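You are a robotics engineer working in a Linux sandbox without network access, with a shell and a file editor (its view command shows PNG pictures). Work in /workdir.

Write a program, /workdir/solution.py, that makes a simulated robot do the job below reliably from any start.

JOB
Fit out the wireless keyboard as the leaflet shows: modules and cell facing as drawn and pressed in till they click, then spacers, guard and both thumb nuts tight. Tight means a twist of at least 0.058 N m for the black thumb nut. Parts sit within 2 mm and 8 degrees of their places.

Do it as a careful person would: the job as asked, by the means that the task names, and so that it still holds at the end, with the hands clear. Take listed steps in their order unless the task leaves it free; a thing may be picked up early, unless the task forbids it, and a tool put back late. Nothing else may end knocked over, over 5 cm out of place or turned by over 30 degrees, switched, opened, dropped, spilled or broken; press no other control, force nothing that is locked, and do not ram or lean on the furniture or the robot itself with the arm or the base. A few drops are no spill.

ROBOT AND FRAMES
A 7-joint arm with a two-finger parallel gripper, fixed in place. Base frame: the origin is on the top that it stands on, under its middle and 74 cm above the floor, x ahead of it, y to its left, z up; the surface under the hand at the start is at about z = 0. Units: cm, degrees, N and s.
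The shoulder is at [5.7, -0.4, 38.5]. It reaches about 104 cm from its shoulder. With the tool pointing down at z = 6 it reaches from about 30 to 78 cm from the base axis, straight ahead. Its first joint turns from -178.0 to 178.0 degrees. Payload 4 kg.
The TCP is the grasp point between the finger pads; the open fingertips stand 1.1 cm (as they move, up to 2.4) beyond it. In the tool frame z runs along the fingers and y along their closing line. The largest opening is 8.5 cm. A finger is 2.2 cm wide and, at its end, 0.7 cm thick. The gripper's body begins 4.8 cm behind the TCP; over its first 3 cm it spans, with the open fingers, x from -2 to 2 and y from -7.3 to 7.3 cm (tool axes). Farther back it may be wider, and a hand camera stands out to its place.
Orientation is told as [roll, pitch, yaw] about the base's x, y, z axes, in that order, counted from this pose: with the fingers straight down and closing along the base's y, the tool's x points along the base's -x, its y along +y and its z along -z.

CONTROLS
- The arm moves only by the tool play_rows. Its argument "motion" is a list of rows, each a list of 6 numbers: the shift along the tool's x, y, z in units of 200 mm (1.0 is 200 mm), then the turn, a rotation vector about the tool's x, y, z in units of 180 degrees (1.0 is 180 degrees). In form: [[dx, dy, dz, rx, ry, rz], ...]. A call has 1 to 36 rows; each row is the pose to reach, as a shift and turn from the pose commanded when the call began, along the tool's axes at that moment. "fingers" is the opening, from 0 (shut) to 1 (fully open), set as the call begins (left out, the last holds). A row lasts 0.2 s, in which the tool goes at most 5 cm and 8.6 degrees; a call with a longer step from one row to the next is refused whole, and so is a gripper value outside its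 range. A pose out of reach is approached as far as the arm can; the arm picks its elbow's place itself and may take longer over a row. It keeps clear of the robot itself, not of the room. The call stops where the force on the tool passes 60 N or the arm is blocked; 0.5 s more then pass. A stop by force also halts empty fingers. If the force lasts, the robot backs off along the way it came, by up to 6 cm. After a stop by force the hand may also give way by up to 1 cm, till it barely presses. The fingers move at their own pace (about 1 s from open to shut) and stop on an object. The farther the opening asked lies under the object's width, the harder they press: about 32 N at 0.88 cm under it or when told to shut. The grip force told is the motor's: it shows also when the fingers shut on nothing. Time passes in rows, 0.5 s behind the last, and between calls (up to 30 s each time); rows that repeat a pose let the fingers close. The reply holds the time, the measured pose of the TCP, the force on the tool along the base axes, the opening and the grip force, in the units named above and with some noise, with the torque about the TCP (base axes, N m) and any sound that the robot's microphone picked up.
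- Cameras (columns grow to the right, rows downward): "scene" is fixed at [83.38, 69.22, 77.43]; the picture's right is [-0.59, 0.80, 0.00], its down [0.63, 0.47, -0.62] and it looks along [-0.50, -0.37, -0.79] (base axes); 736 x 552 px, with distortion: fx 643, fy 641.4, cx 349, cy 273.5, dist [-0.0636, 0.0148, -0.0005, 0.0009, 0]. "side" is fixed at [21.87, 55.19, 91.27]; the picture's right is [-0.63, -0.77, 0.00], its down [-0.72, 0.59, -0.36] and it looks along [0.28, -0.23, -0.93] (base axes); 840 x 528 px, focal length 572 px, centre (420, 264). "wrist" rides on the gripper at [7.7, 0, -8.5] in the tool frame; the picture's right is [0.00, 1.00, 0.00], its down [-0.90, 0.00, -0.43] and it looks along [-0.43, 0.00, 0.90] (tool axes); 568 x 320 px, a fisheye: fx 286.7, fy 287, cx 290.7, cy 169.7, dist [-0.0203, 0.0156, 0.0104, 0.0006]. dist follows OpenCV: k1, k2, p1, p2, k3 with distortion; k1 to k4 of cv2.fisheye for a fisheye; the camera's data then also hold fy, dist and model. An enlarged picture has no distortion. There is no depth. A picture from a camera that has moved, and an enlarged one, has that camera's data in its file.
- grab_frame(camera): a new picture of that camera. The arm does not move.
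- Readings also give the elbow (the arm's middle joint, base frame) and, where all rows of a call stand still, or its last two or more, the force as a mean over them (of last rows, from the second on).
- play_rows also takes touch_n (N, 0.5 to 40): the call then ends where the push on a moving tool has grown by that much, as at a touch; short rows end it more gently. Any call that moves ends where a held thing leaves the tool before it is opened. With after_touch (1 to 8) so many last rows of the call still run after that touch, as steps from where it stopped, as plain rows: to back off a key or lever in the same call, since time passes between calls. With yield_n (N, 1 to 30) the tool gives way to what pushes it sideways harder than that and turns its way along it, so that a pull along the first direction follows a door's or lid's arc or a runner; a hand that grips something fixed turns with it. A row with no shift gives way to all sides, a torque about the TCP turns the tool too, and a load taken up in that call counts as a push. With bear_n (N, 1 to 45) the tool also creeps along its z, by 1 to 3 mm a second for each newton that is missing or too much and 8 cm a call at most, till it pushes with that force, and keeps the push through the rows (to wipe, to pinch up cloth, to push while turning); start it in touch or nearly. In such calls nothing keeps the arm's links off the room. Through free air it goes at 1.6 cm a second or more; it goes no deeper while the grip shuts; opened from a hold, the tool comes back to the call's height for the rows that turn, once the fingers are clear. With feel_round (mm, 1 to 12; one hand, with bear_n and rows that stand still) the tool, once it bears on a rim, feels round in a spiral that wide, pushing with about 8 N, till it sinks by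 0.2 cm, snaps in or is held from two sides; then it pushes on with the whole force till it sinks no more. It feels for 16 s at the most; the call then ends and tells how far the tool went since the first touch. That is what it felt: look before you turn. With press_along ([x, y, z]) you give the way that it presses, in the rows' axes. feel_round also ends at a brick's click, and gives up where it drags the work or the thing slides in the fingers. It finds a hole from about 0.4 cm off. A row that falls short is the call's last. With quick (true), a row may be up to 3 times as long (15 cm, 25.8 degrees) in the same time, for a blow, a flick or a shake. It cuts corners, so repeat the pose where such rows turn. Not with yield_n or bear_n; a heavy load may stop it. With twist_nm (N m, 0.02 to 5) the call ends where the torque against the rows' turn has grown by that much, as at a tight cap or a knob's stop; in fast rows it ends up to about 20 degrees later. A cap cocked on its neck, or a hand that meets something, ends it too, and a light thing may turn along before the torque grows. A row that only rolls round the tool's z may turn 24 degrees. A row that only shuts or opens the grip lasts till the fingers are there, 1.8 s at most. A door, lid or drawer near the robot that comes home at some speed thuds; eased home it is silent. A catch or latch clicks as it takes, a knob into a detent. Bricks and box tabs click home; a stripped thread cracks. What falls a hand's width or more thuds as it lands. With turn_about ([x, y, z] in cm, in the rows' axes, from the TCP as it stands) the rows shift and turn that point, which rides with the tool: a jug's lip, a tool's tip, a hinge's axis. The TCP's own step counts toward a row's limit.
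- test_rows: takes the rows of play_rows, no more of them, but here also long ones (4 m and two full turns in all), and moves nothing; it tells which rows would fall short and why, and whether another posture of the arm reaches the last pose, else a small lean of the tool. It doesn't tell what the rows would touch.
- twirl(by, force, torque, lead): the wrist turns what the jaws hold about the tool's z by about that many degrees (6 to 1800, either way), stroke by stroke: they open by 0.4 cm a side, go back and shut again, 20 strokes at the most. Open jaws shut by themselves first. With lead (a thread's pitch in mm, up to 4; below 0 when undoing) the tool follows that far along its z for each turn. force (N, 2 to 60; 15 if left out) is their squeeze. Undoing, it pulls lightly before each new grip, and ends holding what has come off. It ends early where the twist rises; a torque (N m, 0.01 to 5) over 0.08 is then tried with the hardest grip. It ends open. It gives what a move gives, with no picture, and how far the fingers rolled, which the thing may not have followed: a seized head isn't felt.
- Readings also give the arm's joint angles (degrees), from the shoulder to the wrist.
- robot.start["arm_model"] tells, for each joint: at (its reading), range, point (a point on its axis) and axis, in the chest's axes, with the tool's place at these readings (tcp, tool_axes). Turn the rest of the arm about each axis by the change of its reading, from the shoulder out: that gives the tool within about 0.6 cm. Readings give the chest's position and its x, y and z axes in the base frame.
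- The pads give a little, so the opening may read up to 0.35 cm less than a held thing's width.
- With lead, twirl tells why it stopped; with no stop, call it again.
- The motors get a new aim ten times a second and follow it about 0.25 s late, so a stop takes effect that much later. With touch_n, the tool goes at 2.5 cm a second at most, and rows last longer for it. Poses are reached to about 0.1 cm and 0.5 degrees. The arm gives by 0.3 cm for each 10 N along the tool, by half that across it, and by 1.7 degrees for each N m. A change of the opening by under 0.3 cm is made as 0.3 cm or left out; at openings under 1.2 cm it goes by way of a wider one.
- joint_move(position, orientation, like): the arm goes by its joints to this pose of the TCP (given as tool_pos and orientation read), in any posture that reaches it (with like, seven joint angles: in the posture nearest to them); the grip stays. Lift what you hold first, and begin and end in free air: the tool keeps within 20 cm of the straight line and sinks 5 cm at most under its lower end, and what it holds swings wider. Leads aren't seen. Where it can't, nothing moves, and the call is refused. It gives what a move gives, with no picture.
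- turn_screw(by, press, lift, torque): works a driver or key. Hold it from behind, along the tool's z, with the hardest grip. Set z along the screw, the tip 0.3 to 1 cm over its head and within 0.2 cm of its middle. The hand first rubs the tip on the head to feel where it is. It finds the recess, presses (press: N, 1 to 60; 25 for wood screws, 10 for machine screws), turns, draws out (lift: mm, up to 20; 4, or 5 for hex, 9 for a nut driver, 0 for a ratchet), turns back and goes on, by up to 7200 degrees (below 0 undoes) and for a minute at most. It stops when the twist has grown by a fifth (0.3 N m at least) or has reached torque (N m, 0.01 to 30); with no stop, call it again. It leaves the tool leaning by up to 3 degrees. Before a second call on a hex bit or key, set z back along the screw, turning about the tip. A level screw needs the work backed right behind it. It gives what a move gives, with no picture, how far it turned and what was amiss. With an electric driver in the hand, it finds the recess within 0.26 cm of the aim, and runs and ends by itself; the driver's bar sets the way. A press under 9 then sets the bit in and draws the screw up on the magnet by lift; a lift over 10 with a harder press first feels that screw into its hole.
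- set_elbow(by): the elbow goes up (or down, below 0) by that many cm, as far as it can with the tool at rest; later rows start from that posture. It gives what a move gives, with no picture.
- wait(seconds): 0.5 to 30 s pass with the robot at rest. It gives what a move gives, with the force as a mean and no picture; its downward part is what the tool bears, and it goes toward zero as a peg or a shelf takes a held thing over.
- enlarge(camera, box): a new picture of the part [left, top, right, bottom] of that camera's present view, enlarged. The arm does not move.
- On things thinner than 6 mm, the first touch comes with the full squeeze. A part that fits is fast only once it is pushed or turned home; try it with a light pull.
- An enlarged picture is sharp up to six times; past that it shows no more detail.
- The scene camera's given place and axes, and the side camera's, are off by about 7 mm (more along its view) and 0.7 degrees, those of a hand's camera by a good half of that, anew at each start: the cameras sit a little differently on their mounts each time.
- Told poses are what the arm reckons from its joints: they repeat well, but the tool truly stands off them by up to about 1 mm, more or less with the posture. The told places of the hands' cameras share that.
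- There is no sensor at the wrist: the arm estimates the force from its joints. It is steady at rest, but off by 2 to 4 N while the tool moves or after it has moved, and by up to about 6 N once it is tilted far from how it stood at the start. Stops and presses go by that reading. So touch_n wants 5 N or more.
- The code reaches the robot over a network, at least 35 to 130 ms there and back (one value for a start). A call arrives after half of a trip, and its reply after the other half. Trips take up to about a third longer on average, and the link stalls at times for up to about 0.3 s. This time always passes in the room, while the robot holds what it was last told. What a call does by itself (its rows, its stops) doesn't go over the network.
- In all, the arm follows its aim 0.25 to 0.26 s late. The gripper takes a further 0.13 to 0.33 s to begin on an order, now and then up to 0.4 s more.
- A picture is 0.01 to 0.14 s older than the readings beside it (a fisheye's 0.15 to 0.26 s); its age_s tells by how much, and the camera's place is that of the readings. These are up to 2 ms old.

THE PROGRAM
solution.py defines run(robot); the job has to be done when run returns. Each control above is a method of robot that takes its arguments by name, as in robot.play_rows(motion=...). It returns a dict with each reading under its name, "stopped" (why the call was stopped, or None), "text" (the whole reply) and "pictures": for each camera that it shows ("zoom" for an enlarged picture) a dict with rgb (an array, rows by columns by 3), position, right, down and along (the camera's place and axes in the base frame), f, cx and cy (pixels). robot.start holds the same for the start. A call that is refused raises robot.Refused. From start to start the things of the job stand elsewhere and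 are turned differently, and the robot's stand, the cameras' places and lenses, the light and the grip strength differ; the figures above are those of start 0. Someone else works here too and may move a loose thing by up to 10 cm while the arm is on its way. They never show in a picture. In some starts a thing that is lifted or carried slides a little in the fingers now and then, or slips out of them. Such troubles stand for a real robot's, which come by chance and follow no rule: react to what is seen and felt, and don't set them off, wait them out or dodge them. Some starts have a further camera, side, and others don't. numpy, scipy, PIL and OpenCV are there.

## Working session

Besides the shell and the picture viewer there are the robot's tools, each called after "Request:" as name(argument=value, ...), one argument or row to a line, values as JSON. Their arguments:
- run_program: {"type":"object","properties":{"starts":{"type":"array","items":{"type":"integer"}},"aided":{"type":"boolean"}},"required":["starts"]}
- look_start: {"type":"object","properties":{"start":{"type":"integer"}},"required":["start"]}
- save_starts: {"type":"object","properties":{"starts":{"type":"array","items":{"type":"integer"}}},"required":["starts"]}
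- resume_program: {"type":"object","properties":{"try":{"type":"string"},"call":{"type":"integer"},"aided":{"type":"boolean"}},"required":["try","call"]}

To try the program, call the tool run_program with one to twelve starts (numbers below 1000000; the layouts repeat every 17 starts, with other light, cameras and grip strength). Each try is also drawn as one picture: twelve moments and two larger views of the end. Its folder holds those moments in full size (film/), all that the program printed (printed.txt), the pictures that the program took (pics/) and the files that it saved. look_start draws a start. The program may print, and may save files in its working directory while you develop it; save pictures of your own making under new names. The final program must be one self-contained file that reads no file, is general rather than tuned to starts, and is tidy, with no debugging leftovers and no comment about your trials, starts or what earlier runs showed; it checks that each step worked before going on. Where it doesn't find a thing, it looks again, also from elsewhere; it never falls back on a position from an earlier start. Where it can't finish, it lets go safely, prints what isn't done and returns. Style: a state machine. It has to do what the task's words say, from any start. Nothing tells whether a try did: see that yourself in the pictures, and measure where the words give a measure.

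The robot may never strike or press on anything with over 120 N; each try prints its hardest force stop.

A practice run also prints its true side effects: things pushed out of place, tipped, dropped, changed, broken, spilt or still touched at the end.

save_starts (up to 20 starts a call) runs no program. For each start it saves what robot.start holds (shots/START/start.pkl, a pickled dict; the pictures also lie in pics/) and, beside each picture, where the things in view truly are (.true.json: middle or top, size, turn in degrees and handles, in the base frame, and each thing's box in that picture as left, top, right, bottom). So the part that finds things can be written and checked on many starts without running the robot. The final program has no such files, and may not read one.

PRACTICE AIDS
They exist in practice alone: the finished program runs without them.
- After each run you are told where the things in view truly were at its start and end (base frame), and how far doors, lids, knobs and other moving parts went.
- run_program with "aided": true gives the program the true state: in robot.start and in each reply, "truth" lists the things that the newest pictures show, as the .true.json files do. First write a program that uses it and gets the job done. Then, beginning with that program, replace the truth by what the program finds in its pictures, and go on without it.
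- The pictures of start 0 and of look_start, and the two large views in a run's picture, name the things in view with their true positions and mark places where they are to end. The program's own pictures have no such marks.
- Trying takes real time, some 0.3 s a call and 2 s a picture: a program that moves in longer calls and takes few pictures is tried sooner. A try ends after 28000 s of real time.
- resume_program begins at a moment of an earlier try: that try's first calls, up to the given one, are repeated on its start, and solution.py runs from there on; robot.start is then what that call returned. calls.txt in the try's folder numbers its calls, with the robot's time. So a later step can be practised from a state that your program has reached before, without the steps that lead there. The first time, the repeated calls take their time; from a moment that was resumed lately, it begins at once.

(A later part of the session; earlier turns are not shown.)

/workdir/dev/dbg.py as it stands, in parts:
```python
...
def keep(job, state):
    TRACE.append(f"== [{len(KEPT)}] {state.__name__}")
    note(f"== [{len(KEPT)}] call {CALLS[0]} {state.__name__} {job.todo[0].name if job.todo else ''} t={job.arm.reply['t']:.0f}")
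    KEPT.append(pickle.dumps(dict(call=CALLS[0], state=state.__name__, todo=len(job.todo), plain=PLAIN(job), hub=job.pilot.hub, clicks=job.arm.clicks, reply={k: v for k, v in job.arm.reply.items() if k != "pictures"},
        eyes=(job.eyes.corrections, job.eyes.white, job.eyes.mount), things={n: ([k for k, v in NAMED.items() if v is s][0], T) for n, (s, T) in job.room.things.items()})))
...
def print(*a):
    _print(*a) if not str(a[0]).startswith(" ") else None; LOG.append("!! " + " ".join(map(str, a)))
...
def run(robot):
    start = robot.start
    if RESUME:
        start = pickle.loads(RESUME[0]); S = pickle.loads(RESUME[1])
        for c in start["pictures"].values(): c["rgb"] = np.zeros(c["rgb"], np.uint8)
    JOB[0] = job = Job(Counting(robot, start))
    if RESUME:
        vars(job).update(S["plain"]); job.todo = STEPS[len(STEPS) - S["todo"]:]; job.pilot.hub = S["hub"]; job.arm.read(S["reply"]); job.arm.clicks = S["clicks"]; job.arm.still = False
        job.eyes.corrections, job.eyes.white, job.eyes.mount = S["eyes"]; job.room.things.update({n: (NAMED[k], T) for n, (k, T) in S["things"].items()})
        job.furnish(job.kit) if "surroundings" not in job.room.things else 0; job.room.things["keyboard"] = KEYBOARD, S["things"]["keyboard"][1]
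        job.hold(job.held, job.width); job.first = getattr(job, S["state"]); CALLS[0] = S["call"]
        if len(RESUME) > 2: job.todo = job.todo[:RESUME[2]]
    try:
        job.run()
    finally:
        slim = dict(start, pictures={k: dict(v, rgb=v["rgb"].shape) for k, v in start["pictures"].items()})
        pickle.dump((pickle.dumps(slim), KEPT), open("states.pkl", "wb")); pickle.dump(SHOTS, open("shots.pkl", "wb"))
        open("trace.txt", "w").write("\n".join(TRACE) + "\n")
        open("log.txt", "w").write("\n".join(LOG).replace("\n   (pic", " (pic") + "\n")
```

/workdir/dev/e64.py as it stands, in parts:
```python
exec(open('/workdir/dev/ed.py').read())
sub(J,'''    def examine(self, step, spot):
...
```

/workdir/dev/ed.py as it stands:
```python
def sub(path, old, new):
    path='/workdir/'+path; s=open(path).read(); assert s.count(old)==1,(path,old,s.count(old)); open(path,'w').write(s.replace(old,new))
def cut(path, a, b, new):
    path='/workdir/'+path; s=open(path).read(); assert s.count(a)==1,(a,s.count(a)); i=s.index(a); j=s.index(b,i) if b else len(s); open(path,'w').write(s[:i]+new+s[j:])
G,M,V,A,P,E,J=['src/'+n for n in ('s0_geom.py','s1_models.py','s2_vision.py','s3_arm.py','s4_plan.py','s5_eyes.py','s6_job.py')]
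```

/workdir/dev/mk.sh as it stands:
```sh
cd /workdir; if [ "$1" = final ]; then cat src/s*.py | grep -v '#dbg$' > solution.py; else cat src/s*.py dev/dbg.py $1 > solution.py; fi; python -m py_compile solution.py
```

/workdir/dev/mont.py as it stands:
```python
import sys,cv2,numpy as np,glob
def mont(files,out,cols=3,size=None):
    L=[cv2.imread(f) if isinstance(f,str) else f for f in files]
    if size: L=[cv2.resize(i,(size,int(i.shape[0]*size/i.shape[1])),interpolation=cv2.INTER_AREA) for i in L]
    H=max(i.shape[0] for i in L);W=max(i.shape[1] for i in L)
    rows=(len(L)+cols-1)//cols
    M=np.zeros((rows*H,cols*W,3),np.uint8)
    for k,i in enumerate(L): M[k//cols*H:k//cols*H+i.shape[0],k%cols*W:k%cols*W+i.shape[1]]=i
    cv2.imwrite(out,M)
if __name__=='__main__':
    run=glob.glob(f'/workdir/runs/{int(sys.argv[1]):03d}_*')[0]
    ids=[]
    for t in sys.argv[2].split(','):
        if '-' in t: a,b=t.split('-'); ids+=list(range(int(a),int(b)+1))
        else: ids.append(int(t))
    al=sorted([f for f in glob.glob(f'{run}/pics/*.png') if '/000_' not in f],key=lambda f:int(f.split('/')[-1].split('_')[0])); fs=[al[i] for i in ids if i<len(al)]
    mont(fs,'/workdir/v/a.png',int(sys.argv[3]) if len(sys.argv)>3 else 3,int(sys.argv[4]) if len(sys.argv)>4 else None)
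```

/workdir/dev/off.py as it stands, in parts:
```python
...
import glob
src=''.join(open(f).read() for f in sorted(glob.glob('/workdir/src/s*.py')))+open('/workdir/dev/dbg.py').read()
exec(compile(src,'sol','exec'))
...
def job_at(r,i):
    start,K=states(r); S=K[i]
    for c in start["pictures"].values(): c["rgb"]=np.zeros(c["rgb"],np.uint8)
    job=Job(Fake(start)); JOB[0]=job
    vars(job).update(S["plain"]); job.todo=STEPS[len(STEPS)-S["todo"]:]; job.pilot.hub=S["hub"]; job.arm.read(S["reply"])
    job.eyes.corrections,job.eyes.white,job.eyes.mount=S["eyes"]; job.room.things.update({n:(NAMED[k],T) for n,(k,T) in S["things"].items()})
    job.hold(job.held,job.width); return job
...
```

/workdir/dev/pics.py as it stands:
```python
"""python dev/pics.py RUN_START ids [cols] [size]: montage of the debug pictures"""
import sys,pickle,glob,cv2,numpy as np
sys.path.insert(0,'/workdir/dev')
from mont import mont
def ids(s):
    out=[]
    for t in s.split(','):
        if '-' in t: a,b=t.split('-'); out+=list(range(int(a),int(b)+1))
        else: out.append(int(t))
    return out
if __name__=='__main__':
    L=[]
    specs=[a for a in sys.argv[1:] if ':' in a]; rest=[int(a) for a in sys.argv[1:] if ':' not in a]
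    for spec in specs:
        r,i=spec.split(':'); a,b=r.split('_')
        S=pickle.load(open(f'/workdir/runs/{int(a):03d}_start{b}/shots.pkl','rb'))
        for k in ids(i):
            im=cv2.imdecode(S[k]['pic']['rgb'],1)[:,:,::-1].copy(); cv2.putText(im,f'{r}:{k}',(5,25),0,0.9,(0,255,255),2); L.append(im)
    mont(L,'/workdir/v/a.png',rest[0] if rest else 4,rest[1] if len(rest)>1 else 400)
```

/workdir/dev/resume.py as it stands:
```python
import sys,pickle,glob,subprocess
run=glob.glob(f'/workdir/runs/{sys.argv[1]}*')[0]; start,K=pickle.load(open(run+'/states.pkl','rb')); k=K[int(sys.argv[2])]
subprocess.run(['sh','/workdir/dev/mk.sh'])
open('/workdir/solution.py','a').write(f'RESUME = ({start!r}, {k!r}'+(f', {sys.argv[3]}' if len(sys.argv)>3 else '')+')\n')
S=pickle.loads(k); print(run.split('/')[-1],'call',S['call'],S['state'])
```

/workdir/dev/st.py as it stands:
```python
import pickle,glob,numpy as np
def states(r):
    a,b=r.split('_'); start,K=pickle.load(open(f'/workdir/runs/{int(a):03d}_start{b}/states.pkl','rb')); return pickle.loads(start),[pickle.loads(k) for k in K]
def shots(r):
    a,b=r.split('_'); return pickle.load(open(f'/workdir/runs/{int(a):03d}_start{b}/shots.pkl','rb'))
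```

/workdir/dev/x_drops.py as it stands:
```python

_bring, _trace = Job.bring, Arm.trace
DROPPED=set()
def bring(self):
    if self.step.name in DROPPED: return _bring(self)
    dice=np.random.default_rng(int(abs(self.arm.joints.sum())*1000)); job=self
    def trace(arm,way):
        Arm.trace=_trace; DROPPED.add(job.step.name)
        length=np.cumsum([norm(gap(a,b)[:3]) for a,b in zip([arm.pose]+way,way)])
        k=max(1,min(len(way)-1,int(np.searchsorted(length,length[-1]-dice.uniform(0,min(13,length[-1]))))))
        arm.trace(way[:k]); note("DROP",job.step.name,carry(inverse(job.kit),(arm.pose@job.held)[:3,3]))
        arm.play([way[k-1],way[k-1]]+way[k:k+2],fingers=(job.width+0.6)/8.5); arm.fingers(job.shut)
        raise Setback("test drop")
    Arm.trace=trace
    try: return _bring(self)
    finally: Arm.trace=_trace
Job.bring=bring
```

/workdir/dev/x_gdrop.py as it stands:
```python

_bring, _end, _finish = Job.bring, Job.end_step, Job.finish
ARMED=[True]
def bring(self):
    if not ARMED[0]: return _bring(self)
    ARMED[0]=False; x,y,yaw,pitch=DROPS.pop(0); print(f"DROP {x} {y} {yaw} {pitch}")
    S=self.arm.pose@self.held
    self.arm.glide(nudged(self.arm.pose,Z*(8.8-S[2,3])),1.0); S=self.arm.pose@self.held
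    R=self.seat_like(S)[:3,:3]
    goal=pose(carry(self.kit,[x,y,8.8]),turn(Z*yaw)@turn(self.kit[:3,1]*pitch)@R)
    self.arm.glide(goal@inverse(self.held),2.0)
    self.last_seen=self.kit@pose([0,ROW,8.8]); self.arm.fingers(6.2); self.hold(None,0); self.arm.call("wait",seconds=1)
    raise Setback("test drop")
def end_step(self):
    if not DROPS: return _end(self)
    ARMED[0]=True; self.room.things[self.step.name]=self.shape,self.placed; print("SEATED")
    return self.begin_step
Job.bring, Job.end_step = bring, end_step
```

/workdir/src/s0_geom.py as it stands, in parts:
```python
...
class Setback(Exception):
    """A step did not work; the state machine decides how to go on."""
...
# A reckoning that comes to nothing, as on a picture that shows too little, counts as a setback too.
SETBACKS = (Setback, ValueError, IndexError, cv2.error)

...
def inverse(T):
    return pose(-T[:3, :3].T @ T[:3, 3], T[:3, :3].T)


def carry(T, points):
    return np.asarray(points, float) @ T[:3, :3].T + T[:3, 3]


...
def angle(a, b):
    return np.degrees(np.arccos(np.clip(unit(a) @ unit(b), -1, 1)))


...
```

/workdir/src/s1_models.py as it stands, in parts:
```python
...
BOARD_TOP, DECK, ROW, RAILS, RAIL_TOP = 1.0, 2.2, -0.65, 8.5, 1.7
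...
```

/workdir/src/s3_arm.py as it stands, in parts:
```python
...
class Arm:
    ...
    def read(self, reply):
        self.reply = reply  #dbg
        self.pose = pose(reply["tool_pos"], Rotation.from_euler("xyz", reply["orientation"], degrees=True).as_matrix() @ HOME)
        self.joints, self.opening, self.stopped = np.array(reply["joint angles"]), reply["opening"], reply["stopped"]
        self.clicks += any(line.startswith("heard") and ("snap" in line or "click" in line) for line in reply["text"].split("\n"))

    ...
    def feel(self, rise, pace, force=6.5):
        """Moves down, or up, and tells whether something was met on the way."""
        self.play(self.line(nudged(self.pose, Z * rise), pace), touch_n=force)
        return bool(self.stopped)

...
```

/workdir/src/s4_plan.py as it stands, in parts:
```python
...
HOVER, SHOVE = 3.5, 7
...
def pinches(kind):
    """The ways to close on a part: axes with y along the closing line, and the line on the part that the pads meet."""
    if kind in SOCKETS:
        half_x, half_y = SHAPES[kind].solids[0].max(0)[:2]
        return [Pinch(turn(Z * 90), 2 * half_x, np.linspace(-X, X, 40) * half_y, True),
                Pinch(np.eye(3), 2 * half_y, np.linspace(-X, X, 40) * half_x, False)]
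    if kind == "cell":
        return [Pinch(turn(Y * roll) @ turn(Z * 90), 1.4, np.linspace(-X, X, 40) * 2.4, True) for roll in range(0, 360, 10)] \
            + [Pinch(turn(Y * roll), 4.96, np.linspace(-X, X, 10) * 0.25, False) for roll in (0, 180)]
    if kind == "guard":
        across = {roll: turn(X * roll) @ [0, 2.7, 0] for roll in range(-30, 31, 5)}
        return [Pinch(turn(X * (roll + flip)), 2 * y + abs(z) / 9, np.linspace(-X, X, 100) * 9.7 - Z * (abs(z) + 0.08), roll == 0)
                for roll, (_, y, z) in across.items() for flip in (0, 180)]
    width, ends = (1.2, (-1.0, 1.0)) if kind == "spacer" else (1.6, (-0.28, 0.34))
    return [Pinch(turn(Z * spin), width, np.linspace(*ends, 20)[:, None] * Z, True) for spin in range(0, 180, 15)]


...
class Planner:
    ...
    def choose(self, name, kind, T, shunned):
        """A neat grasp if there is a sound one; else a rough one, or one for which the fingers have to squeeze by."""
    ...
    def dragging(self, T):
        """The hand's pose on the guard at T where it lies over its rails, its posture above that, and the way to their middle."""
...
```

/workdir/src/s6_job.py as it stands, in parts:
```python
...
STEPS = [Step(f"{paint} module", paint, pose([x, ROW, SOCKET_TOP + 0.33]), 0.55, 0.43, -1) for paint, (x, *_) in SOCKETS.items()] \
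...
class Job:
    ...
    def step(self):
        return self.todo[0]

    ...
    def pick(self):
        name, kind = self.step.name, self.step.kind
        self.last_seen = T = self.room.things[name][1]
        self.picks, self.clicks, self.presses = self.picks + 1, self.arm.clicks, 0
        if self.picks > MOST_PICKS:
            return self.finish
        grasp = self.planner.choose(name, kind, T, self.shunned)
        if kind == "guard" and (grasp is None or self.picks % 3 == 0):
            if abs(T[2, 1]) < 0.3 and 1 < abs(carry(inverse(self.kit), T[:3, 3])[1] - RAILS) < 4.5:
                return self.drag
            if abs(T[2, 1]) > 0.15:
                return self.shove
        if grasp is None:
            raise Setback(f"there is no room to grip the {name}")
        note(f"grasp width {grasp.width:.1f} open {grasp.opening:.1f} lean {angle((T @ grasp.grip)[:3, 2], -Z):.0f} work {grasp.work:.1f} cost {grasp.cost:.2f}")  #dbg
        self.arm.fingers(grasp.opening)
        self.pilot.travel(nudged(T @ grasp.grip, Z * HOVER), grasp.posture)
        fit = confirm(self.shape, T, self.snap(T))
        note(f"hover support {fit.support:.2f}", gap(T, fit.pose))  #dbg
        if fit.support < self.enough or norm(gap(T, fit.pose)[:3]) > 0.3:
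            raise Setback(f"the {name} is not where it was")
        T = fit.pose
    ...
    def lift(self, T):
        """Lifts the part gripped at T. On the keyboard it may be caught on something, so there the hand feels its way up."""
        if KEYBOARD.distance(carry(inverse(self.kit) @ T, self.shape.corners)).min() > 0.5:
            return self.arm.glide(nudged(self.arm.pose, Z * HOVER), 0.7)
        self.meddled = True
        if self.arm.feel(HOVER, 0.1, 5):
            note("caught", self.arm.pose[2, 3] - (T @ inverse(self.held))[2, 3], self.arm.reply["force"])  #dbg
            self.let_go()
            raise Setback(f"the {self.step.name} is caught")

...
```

```bash
cd /workdir && cat /tmp/c1.txt; python - <<'E'
exec(open('/workdir/dev/ed.py').read())
sub('dev/dbg.py','todo=len(job.todo), plain','todo=len(job.todo), names=[s.name for s in job.todo], plain')
sub('dev/dbg.py','''vars(job).update(S["plain"]); job.todo = STEPS[len(STEPS) - S["todo"]:];''','''job.todo = [s for n in S["names"] for s in STEPS if s.name == n] if "names" in S else STEPS[len(STEPS) - S["todo"]:]; job.fitted = {s.name for s in STEPS if s not in job.todo}; vars(job).update(S["plain"]);''')
E
cat > /tmp/t.py <<'E'
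exec(open('/workdir/dev/off.py').read())
for r,i in (('59_207',15),('63_0',11),('63_1',62),('63_5',53),('63_7',76),('63_8',54),('63_8',109),('63_9',131)):
    job=job_at(r,i); name=job.step.name; T=job.room.things[name][1]
    g=job.planner.choose(name,job.step.kind,T,job.shunned)
    print(r,i,name,np.round(carry(inverse(job.kit),T[:3,3]),2), g and (g.work,round(g.cost,2),round(g.width,2),np.round(g.grip[:3,3],2),round(angle((T@g.grip)[:3,2],-Z))))
    if name=='guard': print('  drag',[np.round(x,1) for x in (carry(inverse(job.kit),job.planner.dragging(T)[0][:3,3]),job.planner.dragging(T)[2])])
E
python /tmp/t.py; python dev/resume.py 063_start7 76 1
```

```text
60_218 72 guard was 1.0 1.63 now None [-0.4  3.9  2.5]
60_218 60 guard was 1.0 1.49 now None [-0.4  3.9  2.5]
59_207 15 red module was 0.0 0.42 now (1, np.float64(1.33)) [-21.5   6.6   1.9]
59_207 15 red module [-21.48   6.59   1.9 ] (1, np.float64(1.33), np.float64(1.6), array([-0.  ,  0.64,  1.88]), 5)
63_0 11 blue module [ 0.35 -0.56  3.08] (1, np.float64(1.14), np.float64(3.3), array([ 0.04, -0.  ,  1.82]), 5)
63_1 62 cell [-8.49 -1.05  2.91] (np.float64(1.0000000000000004), np.float64(1.91), 1.4, array([ 0.09, -1.  , -2.12]), 10)
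63_5 53 cell [-8.46 -0.29  2.92] (np.float64(1.0), np.float64(1.57), 4.96, array([ 0.87,  0.  , -1.49]), 5)
63_7 76 cell [-5.76 -0.68  3.36] (np.float64(1.0000000000000004), np.float64(1.53), 1.4, array([ 0.81,  2.78, -1.7 ]), 6)
63_8 54 purple module [ 3.62 -2.54  2.75] (6, np.float64(7.2), np.float64(3.8), array([-1.05,  0.29, -2.18]), 36)
63_8 109 guard [-0.    6.36  1.87] (0, np.float64(1.34), np.float64(5.4), array([-3.6 ,  0.  ,  1.83]), 0)
  drag [array([-0. ,  8.4,  4.4]), array([-1.2,  1.2, -0. ])]
63_9 131 guard [-0.05  5.29  1.89] None
  drag [array([0. , 7.3, 4.4]), array([-0. , -2.6, -0. ])]
063_start7 call 683 pick
```

```bash
cd /workdir && python - <<'E'
exec(open('/workdir/dev/ed.py').read())
sub(J,'''        if kind == "guard" and (grasp is None or self.picks % 3 == 0):
            if abs(T[2, 1]) < 0.3 and 1 < abs(carry(inverse(self.kit), T[:3, 3])[1] - RAILS) < 4.5:
                return self.drag
            if abs(T[2, 1]) > 0.15:
                return self.shove
''','''        if kind == "guard":
            slope, inward = abs(T[2, 1]), RAILS - carry(inverse(self.kit), T[:3, 3])[1]
            if slope < 0.3 and 1.5 < inward < 4.2 and (grasp is None or self.picks % 2):
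                return self.drag
            if slope > 0.15 and (grasp is None or self.picks % 3 == 0):
                return self.shove
''')
E
python dev/resume.py 063_start7 76 1
```

```text
063_start7 call 683 pick
```

Request:
resume_program(
  try="063_start7",
  call=683,
  aided=true,
)

```text
start 7: the program ran to its end; ended at 1912 s after 192 calls; force stops 0; side effects: none; picture: runs/064_start7/film.png
truly, at the start (base frame, cm): clear guard plate middle [24.7, 45.0, 1.9], turned 90.0 degrees; brass spacer middle [43.0, 61.8, 2.0], turned -100.0 degrees; brass spacer middle [45.6, 70.0, 1.0], turned -52.0 degrees; blue controller module middle [19.2, 29.9, 0.5], turned 170.0 degrees; red radio module middle [43.2, 25.3, 1.6], turned 80.0 degrees; purple display module middle [26.9, 31.1, 1.6], turned -166.0 degrees; green cell middle [42.0, 29.8, 1.7], turned -86.0 degrees; black thumb nut middle [20.2, 67.9, 0.8], turned -90.0 degrees; black thumb nut middle [23.2, 62.1, 1.7], turned -14.0 degrees; wireless keyboard middle [37.4, 45.0, 3.0], turned 90.0 degrees; green kit board middle [33.2, 45.0, 1.0], turned 90.0 degrees
truly, at the end (base frame, cm): clear guard plate middle [24.7, 45.0, 1.9], turned 90.0 degrees; brass spacer middle [43.0, 61.8, 2.0], turned -100.0 degrees; brass spacer middle [45.6, 70.0, 1.0], turned -52.0 degrees; blue controller module middle [33.8, 43.4, 3.0], turned 90.0 degrees; red radio module middle [33.8, 47.3, 2.9], turned 90.0 degrees; purple display module middle [33.8, 51.0, 2.9], turned 90.0 degrees; green cell middle [33.8, 39.2, 3.4], turned -3.0 degrees; black thumb nut middle [20.2, 67.9, 0.8], turned -90.0 degrees; black thumb nut middle [32.2, 58.9, 1.7], turned -21.0 degrees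; wireless keyboard middle [37.4, 45.0, 3.0], turned 90.0 degrees; green kit board middle [33.2, 45.0, 1.0], turned 90.0 degrees; leaflet middle [7.3, 48.2, 13.3], turned 92.0 degrees
pick: the cell is caught
pick: the cell is caught
pick: the cell is caught
pick: the cell is caught
pick: the cell is caught
pick: the cell is caught
pick: the cell is caught
pick: the cell is caught
pick: the cell is caught
pick: the cell is caught
Not done: cell
```

```bash
cd /workdir && grep "grasp\|caught \|shut" runs/064_start7/log.txt | cut -c1-120 | head -24; grep "touch_n': 5" runs/064_start7/trace.txt | cut -c1-170 | head -4; python dev/pics.py 64_7:0,1,2,3 4 400
```

```text
   grasp width 1.4 open 2.5 lean 6 work 1.0 cost 1.53 (pic 0)
   shut 1.43 44.0
   caught -0.01 [0.3, -0.7, 0.9]
   grasp width 1.4 open 2.5 lean 6 work 1.0 cost 1.54 (pic 3)
   shut 1.43 44.0
   caught 0.02 [0.5, 0.1, -4.8]
   grasp width 1.4 open 2.5 lean 14 work 1.0 cost 1.57 (pic 6)
   shut 1.43 43.7
   caught 0.01 [-1.6, -1.8, 1.1]
   grasp width 1.4 open 2.5 lean 26 work 1.0 cost 1.60 (pic 9)
   shut 1.43 43.9
   caught -0.0 [-0.4, 0.5, 0.4]
   grasp width 1.4 open 2.5 lean 14 work 1.0 cost 1.59 (pic 12)
   shut 1.43 44.1
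   caught 0.02 [0.4, -1.6, -1.0]
   grasp width 1.4 open 2.5 lean 31 work 1.0 cost 1.75 (pic 15)
   shut 1.43 43.7
   caught -0.02 [-1.3, -0.7, 0.1]
   grasp width 1.4 open 2.5 lean 20 work 1.0 cost 1.78 (pic 18)
   shut 1.43 43.7
   caught 0.01 [-0.8, -2.5, 1.6]
   grasp width 1.4 open 2.5 lean 20 work 1.0 cost 1.79 (pic 21)
   shut 1.43 44.0
   caught 0.0 [0.2, -1.0, 1.5]
691 t=1413.9 play_rows 36 [-0.38  0.01 -3.48  0.    0.    0.  ] {'touch_n': 5} -> [34.01, 36.8, 5.79] [0.2, -6.3, -86.2] F[0.3, -0.7, 0.9] M[0.15, 0.16, 0.11] o=1.43 stop
712 t=1466.6 play_rows 36 [ 0.36  0.01 -3.48  0.    0.    0.  ] {'touch_n': 5} -> [34.04, 36.81, 5.78] [0.1, 6.0, 94.5] F[0.5, 0.1, -4.8] M[0.14, 0.09, -0.01] o=1.43 stop
731 t=1515.5 play_rows 36 [ 0.86 -0.01 -3.39  0.    0.    0.  ] {'touch_n': 5} -> [34.0, 36.91, 5.93] [-0.1, 14.1, -86.1] F[-1.6, -1.8, 1.1] M[0.44, -0.17, -0.04] o=1.43 
753 t=1572.8 play_rows 36 [ 1.52  0.02 -3.15  0.    0.    0.  ] {'touch_n': 5} -> [33.98, 37.47, 5.81] [0.3, 25.8, 94.8] F[-0.4, 0.5, 0.4] M[0.06, -0.01, 0.02] o=1.43 sto
```

View /workdir/v/a.png

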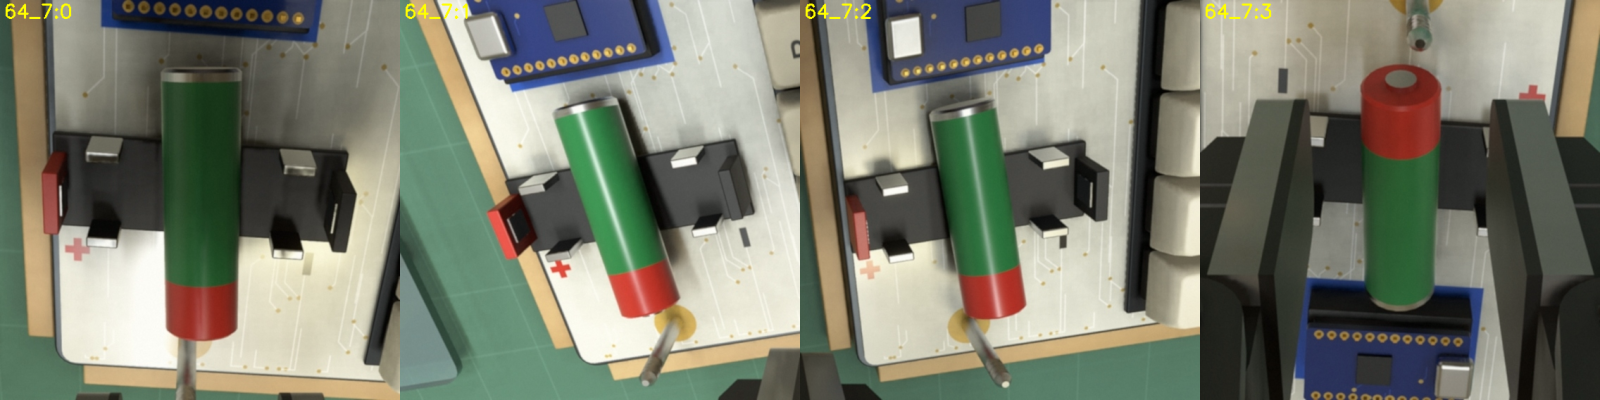

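```bash
cd /workdir && python - <<'E'
exec(open('/workdir/dev/ed.py').read())
sub(J,'''self.arm.feel(HOVER, 0.1, 5)''','''self.arm.feel(HOVER, 0.1, 5.5 + self.setbacks)''')
E
python dev/resume.py 063_start7 76 1
```

```text
063_start7 call 683 pick
```

Request:
resume_program(
  try="063_start7",
  call=683,
  aided=true,
)

```text
start 7: the program crashed; ended at 1547 s after 66 calls; force stops 0; side effects: wb cell is still touched; picture: runs/065_start7/film.png
truly, at the start (base frame, cm): clear guard plate middle [24.7, 45.0, 1.9], turned 90.0 degrees; brass spacer middle [43.0, 61.8, 2.0], turned -100.0 degrees; brass spacer middle [45.6, 70.0, 1.0], turned -52.0 degrees; blue controller module middle [19.2, 29.9, 0.5], turned 170.0 degrees; red radio module middle [43.2, 25.3, 1.6], turned 80.0 degrees; purple display module middle [26.9, 31.1, 1.6], turned -166.0 degrees; green cell middle [42.0, 29.8, 1.7], turned -86.0 degrees; black thumb nut middle [20.2, 67.9, 0.8], turned -90.0 degrees; black thumb nut middle [23.2, 62.1, 1.7], turned -14.0 degrees; wireless keyboard middle [37.4, 45.0, 3.0], turned 90.0 degrees; green kit board middle [33.2, 45.0, 1.0], turned 90.0 degrees
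truly, at the end (base frame, cm): clear guard plate middle [24.7, 45.0, 1.9], turned 90.0 degrees; brass spacer middle [43.0, 61.8, 2.0], turned -100.0 degrees; brass spacer middle [45.6, 70.0, 1.0], turned -52.0 degrees; blue controller module middle [33.5, 43.4, 3.5], turned 90.0 degrees; red radio module middle [33.6, 47.3, 3.5], turned 90.0 degrees; purple display module middle [33.6, 51.0, 3.5], turned 90.0 degrees; green cell middle [33.9, 39.2, 5.3], turned -90.0 degrees; black thumb nut middle [20.2, 67.9, 0.8], turned -90.0 degrees; black thumb nut middle [32.2, 58.9, 1.7], turned -21.0 degrees; wireless keyboard middle [37.1, 45.0, 3.4], turned 89.0 degrees; green kit board middle [33.2, 45.0, 1.0], turned 90.0 degrees; leaflet middle [7.3, 48.2, 13.3], turned 92.0 degrees
pick: the cell is caught
Traceback (most recent call last):
  File "solution.py", line 2097, in run
    job.run()
    ~~~~~~~^^
  File "solution.py", line 1590, in run
    state = state()
  File "solution.py", line 1880, in line_up
    self.sight_keyboard()
    ~~~~~~~~~~~~~~~~~~~^^
  File "solution.py", line 1849, in sight_keyboard
    things = [(self.shape, self.arm.pose @ self.held)] + [self.room.things[step.name] for step in STEPS if step not in self.todo]
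                                                          ~~~~~~~~~~~~~~~~^^^^^^^^^^^
KeyError: 'right thumb nut'
```

```bash
cd /workdir && grep -n "SETBACKS =" -B2 -A1 src/*.py; python - <<'E'
exec(open('/workdir/dev/ed.py').read())
sub(J,'''self.arm.feel(HOVER, 0.1, 5.5 + self.setbacks)''','''self.arm.feel(HOVER, 0.1, 5)''')
sub(J,'''[self.room.things[step.name] for step in STEPS if step not in self.todo]''','''[thing for name, thing in self.room.things.items() if name in self.fitted]''')
sub(G,'IndexError','LookupError')
E
cat dev/gdrop.sh; ls dev
```

```text
src/s0_geom.py-29-
src/s0_geom.py-30-# A reckoning that comes to nothing, as on a picture that shows too little, counts as a setback too.
src/s0_geom.py:31:SETBACKS = (Setback, ValueError, IndexError, cv2.error)
src/s0_geom.py-32-
# usage: gdrop.sh RUN "DROPS"
cd /workdir; i=$(grep -m1 "bring guard" runs/$1/log.txt | sed 's/.*\[\([0-9]*\)\].*/\1/'); python dev/resume.py $1 $i 1; echo "DROPS=$2" >> solution.py; cat dev/x_gdrop.py >> solution.py
ba.py
ba3.pkl
base.py
boards.pkl
cal
cmp_pick.py
collect.py
cols.pkl
common.py
dbg.py
drop.py
ds.py
dsum.py
e1.py
e60.py
e61.py
e62.py
e63.py
e64.py
ed.py
fit2.py
fit_kb.py
fit_parts.py
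gdrop.sh
heldset.py
lint.py
margins.py
mk.sh
mont.py
off.py
ortho.py
pics.py
resume.py
slips.py
st.py
sumup.py
t1.py
t10.py
t11.py
t12.py
t13.py
t14.py
t15.py
t16.py
t17.py
t2.py
t20.py
t21.py
t22.py
t23.py
t24.py
t3.py
t30.py
t31.py
t32.py
t33.py
t34.py
t35.py
t36.py
t37.py
t38.py
t39.py
t4.py
t40.py
t41.py
t42.py
t43.py
t44.py
t45.py
t46.py
t47.py
t48.py
t49.py
t5.py
t50.py
t51.py
t52.py
t6.py
t60.py
t61.py
t62.py
t63.py
t64.py
t7.py
t8.py
t9.py
t_board.py
t_follow.py
t_g.py
t_grip.py
t_kin.py
t_stand.py
vis0.py
x1.py
x2.py
x3.py
x_drops.py
x_gdrop.py
x_guard.py
x_guard_flat.py
x_press.py
x_push.py
x_wrist.py
```

```bash
cd /workdir && cat dev/x_gdrop.py; grep "DROP\|drop at" runs/062*/log.txt | head -8;  sh dev/gdrop.sh 060_start210 "[(0,5.3,0,0),(0.5,6.4,2,0),(0,5.8,-3,0),(-0.4,4.3,0,0),(1,4.8,6,0),(0,3.4,0,0),(2,6.0,-10,0),(0,11.5,0,0),(0,2.4,4,0)]"
```

```text
_bring, _end, _finish = Job.bring, Job.end_step, Job.finish
ARMED=[True]
def bring(self):
    if not ARMED[0]: return _bring(self)
    ARMED[0]=False; x,y,yaw,pitch=DROPS.pop(0); print(f"DROP {x} {y} {yaw} {pitch}")
    S=self.arm.pose@self.held
    self.arm.glide(nudged(self.arm.pose,Z*(8.8-S[2,3])),1.0); S=self.arm.pose@self.held
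    R=self.seat_like(S)[:3,:3]
    goal=pose(carry(self.kit,[x,y,8.8]),turn(Z*yaw)@turn(self.kit[:3,1]*pitch)@R)
    self.arm.glide(goal@inverse(self.held),2.0)
    self.last_seen=self.kit@pose([0,ROW,8.8]); self.arm.fingers(6.2); self.hold(None,0); self.arm.call("wait",seconds=1)
    raise Setback("test drop")
def end_step(self):
    if not DROPS: return _end(self)
    ARMED[0]=True; self.room.things[self.step.name]=self.shape,self.placed; print("SEATED")
    return self.begin_step
Job.bring, Job.end_step = bring, end_step
!! DROP 0 6.5 0 0
!! DROP 1 5 4 3
!! DROP -1 3.5 -5 0
!! DROP 0.5 2 0 -5
!! DROP 0 0.9 3 0
!! DROP 0.4 -0.3 0 0
!! DROP 0.5 -0.7 0 6
060_start210 call 334 bring
```

Request:
resume_program(
  try="060_start210",
  call=334,
  aided=true,
)

```text
start 210: the program ran to its end; ended at 1869 s after 631 calls; force stops 0; side effects: none; picture: runs/066_start210/film.png
truly, at the start (base frame, cm): clear guard plate middle [29.7, 40.0, 1.9], turned 90.0 degrees; brass spacer middle [37.4, 58.0, 2.0], turned -144.0 degrees; brass spacer middle [26.0, 64.3, 1.0], turned -140.0 degrees; blue controller module middle [47.6, 18.2, 1.6], turned 38.0 degrees; red radio module middle [34.7, 25.1, 1.6], turned 151.0 degrees; purple display module middle [26.9, 22.1, 1.6], turned 53.0 degrees; green cell middle [42.2, 22.5, 1.7], turned 90.0 degrees; black thumb nut middle [34.2, 53.1, 1.7], turned -143.0 degrees; black thumb nut middle [30.2, 59.7, 1.7], turned 63.0 degrees; leaflet middle [11.5, 42.4, 13.3], turned 86.0 degrees
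truly, at the end (base frame, cm): clear guard plate middle [23.3, 40.3, 0.7], turned 85.0 degrees; brass spacer middle [38.8, 30.6, 3.2], turned -150.0 degrees; brass spacer middle [38.8, 49.4, 3.2], turned -149.0 degrees; blue controller module middle [38.8, 38.4, 3.0], turned 90.0 degrees; red radio module middle [38.8, 42.3, 2.9], turned 90.0 degrees; purple display module middle [38.8, 46.0, 2.9], turned 90.0 degrees; green cell middle [38.8, 34.2, 3.1], turned 90.0 degrees; black thumb nut middle [34.2, 53.1, 1.7], turned -143.0 degrees; black thumb nut middle [30.2, 59.7, 1.7], turned 63.0 degrees; wireless keyboard middle [42.4, 40.0, 3.0], turned 90.0 degrees; green kit board middle [38.2, 40.0, 1.0], turned 90.0 degrees; leaflet middle [11.4, 42.4, 13.3], turned 85.0 degrees
DROP 0 5.3 0 0
bring: test drop
SEATED
DROP 0.5 6.4 2 0
bring: test drop
SEATED
DROP 0 5.8 -3 0
bring: test drop
SEATED
DROP -0.4 4.3 0 0
bring: test drop
SEATED
DROP 1 4.8 6 0
bring: test drop
set_down: the hand did not arrive
SEATED
DROP 0 3.4 0 0
bring: test drop
SEATED
DROP 2 6.0 -10 0
bring: test drop
SEATED
DROP 0 11.5 0 0
bring: test drop
pick: there is no room to grip the guard
shove: there is no room to push the guard
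shove: there is no room to push the guard
shove: there is no room to push the guard
shove: there is no room to push the guard
shove: there is no room to push the guard
shove: there is no room to push the guard
shove: there is no room to push the guard
shove: there is no room to push the guard
shove: there is no room to push the guard
Not done: guard
```

```bash
cd /workdir && grep "DROP\|dragged\|shoved\|examine\|grasp\|caught" runs/066_start210/log.txt | cut -c1-130 | sed 's/credit [0-9.]* //' | head -64; grep -B8 "did not arrive" runs/066_start210/log.txt | cut -c1-150
```

```text
!! DROP 0 5.3 0 0
   examine guard: support 0.82 tilt 180 yaw 90 [32.84 39.95  1.89] 2
   dragged [ 0.19  2.29 -0.1 ] [ 0.08  2.61 -0.  ] [3.6, -2.8, 6.9] None
   examine guard: support 0.83 tilt 180 yaw -90 [30.28 39.95  1.83] 2
   grasp width 5.4 open 6.5 lean 0 work 0.0 cost 0.14 (pic 6)
   grasp width 5.4 open 6.5 lean 0 work 0.0 cost 0.07 (pic 12)
!! DROP 0.5 6.4 2 0
   examine guard: support 0.76 tilt 13 yaw -88 [31.94 40.53  1.84] 2
   dragged [-0.14  1.56 -0.47] [-0.39  1.9  -0.  ] [3.9, -0.8, 6.8] None
   examine guard: support 0.85 tilt 180 yaw 93 [30.11 40.24  1.84] 2
   grasp width 5.4 open 6.5 lean 0 work 0.0 cost 0.06 (pic 20)
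   grasp width 5.4 open 6.5 lean 0 work 0.0 cost 0.07 (pic 26)
!! DROP 0 5.8 -3 0
   examine guard: support 0.88 tilt 180 yaw 86 [32.19 40.08  1.87] 2
   dragged [ 0.17  1.76 -0.08] [-0.03  2.1  -0.  ] [4.1, -0.4, 7.8] None
   examine guard: support 0.78 tilt 0 yaw 86 [30.09 39.92  1.84] 2
   grasp width 5.4 open 6.5 lean 0 work 0.0 cost 0.06 (pic 34)
   grasp width 5.4 open 6.5 lean 0 work 0.0 cost 0.07 (pic 40)
!! DROP -0.4 4.3 0 0
   examine guard: support 0.88 tilt 175 yaw 87 [33.07 39.5   2.12] 2
   grasp width 5.4 open 6.5 lean 5 work 1.0 cost 3.15 (pic 45)
   examine guard: support 0.83 tilt 180 yaw -90 [29.56 39.98  1.84] 1
   grasp width 5.4 open 6.5 lean 0 work 0.0 cost 0.01 (pic 51)
   grasp width 5.4 open 6.5 lean 0 work 0.0 cost 0.07 (pic 57)
!! DROP 1 4.8 6 0
   examine guard: support 0.84 tilt 172 yaw -88 [33.08 41.19  2.76] 2
   grasp width 5.4 open 6.5 lean 8 work 0.0 cost 0.40 (pic 62)
   examine guard: support 0.86 tilt 0 yaw -90 [38.66 40.1   4.36] 1
   grasp width 5.4 open 6.5 lean 0 work 0.0 cost 0.08 (pic 70)
!! DROP 0 3.4 0 0
   examine guard: support 0.50 tilt 149 yaw -91 [34.39 40.07  2.52] 2 (pic 75) (pic 76) (pic 77) (pic 78) (pic 79)
   examine guard: support 0.56 tilt 30 yaw 89 [34.19 40.08  2.38] 2
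   shoved [0.12 7.07 0.01] [2.6, -1.4, -1.4] None
   examine guard: support 0.69 tilt 0 yaw 90 [30.16 40.1   1.87] 2
   grasp width 5.4 open 6.5 lean 0 work 0.0 cost 0.11 (pic 83)
   grasp width 5.4 open 6.5 lean 0 work 0.0 cost 0.07 (pic 89)
!! DROP 2 6.0 -10 0
   examine guard: support 0.83 tilt 178 yaw -100 [32.02 42.06  2.05] 2 (pic 94) (pic 95) (pic 96)
   examine guard: support 0.77 tilt 2 yaw 80 [32.06 42.04  2.07] 1
   grasp width 5.4 open 6.5 lean 2 work 0.0 cost 0.96 (pic 97)
   grasp width 5.4 open 6.5 lean 0 work 0.0 cost 0.07 (pic 103)
!! DROP 0 11.5 0 0
   examine guard: support 0.70 tilt 16 yaw 90 [25.15 40.26  1.14] 3 (pic 108) (pic 109) (pic 110)
   examine guard: support 0.64 tilt 164 yaw 90 [25.24 40.17  0.99] 1
   shoved [-0.04  6.92  0.01] [0.5, 0.1, -0.9] None
   examine guard: support 0.72 tilt 8 yaw 85 [23.15 40.3   0.67] 2
   examine guard: support 0.78 tilt 11 yaw -95 [23.33 40.29  0.73] 2
   examine guard: support 0.75 tilt 11 yaw 85 [23.31 40.29  0.71] 2
   examine guard: support 0.73 tilt 11 yaw 85 [23.32 40.28  0.68] 2
   examine guard: support 0.74 tilt 11 yaw 85 [23.32 40.29  0.72] 2
   examine guard: support 0.77 tilt 11 yaw 85 [23.32 40.27  0.72] 2
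   examine guard: support 0.77 tilt 11 yaw 85 [23.32 40.28  0.72] 2
   examine guard: support 0.74 tilt 169 yaw -95 [23.31 40.27  0.7 ] 2
   examine guard: support 0.76 tilt 169 yaw -95 [23.31 40.27  0.71] 2
   examine guard: support 0.76 tilt 169 yaw -95 [23.31 40.28  0.71] 2
   held support 0.73 [-0.01 -0.02 -0.03  0.01  1.04 -0.1 ] (pic 66)
   keyboard support 0.55 [ 0.    0.06 -0.  ] [ 0.05  0.04 -0.   -0.   -0.   -0.06]
   == [65] call 675 set_down guard t=1195
   touch True landing 0 [ 0.05  0.01  0.83  0.47  0.31 -0.07]
   felt round [-0.11 -0.01 -0.06]  tool's z of: [260.0, -190.0]
the tool went since the first touch: [-0.1, -0.03, -0.12]
chest position: [0.0, 0.01, 38.49]
chest axes: [[1.0, 0.0, 0.0001], [0.0, 1.0, 0.0001], [-0.0001, -0.0001, 1.0]]
!! set_down: the hand did not arrive
```

```bash
cd /workdir && python - <<'E'
exec(open('/workdir/dev/ed.py').read())
cut(J,'''        if kind == "guard":
            slope, inward''','''        if grasp is None:
            raise Setback(f"there is no room to grip''','''        if kind == "guard" and (grasp is None or self.picks % 3 == 0):
            if abs(T[2, 1]) < 0.36 and 1.5 < abs(carry(inverse(self.kit), T[:3, 3])[1] - RAILS) < 5.5:
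                return self.drag
            if abs(T[2, 1]) > 0.15:
                return self.shove
''')
E
sh dev/gdrop.sh 060_start210 "[(0,11.5,0,0),(0,2.4,4,0),(0.5,12,3,0),(0,3.9,1,0),(-1,1.5,-2,3),(0,3.0,0,0)]"
```

```text
060_start210 call 334 bring
```

Request:
resume_program(
  try="060_start210",
  call=334,
  aided=true,
)

```text
start 210: the program ran to its end; ended at 1479 s after 459 calls; force stops 0; side effects: none; picture: runs/067_start210/film.png
truly, at the start (base frame, cm): clear guard plate middle [29.7, 40.0, 1.9], turned 90.0 degrees; brass spacer middle [37.4, 58.0, 2.0], turned -144.0 degrees; brass spacer middle [26.0, 64.3, 1.0], turned -140.0 degrees; blue controller module middle [47.6, 18.2, 1.6], turned 38.0 degrees; red radio module middle [34.7, 25.1, 1.6], turned 151.0 degrees; purple display module middle [26.9, 22.1, 1.6], turned 53.0 degrees; green cell middle [42.2, 22.5, 1.7], turned 90.0 degrees; black thumb nut middle [34.2, 53.1, 1.7], turned -143.0 degrees; black thumb nut middle [30.2, 59.7, 1.7], turned 63.0 degrees; leaflet middle [11.5, 42.4, 13.3], turned 86.0 degrees
truly, at the end (base frame, cm): clear guard plate middle [38.9, 40.0, 4.4], turned 90.0 degrees; brass spacer middle [38.8, 30.6, 3.2], turned -150.0 degrees; brass spacer middle [38.9, 49.4, 3.2], turned -149.0 degrees; blue controller module middle [38.8, 38.4, 3.0], turned 90.0 degrees; red radio module middle [38.8, 42.3, 2.9], turned 90.0 degrees; purple display module middle [38.8, 46.0, 2.9], turned 90.0 degrees; green cell middle [38.8, 34.2, 3.1], turned 90.0 degrees; black thumb nut middle [34.2, 53.1, 1.7], turned -143.0 degrees; black thumb nut middle [30.2, 59.7, 1.7], turned 63.0 degrees; wireless keyboard middle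 [42.4, 40.0, 3.0], turned 90.0 degrees; green kit board middle [38.2, 40.0, 1.0], turned 90.0 degrees; leaflet middle [11.5, 42.4, 13.3], turned 86.0 degrees
DROP 0 11.5 0 0
bring: test drop
SEATED
DROP 0 2.4 4 0
bring: test drop
bring: stopped in row 1: the held thing left the tool; the commanded pose is now the measured one
SEATED
DROP 0.5 12 3 0
bring: test drop
SEATED
DROP 0 3.9 1 0
bring: test drop
SEATED
DROP -1 1.5 -2 3
bring: test drop
SEATED
DROP 0 3.0 0 0
bring: test drop
pick: the fingers did not close on the guard as planned
The keyboard is fitted out.
```

```bash
cd /workdir && sh dev/mk.sh final && python dev/lint.py; cp solution.py /workdir/dev/final_candidate.py; sh dev/mk.sh dev/x_drops.py
```

```text
undefined set()
longest 151 lines 2013
```

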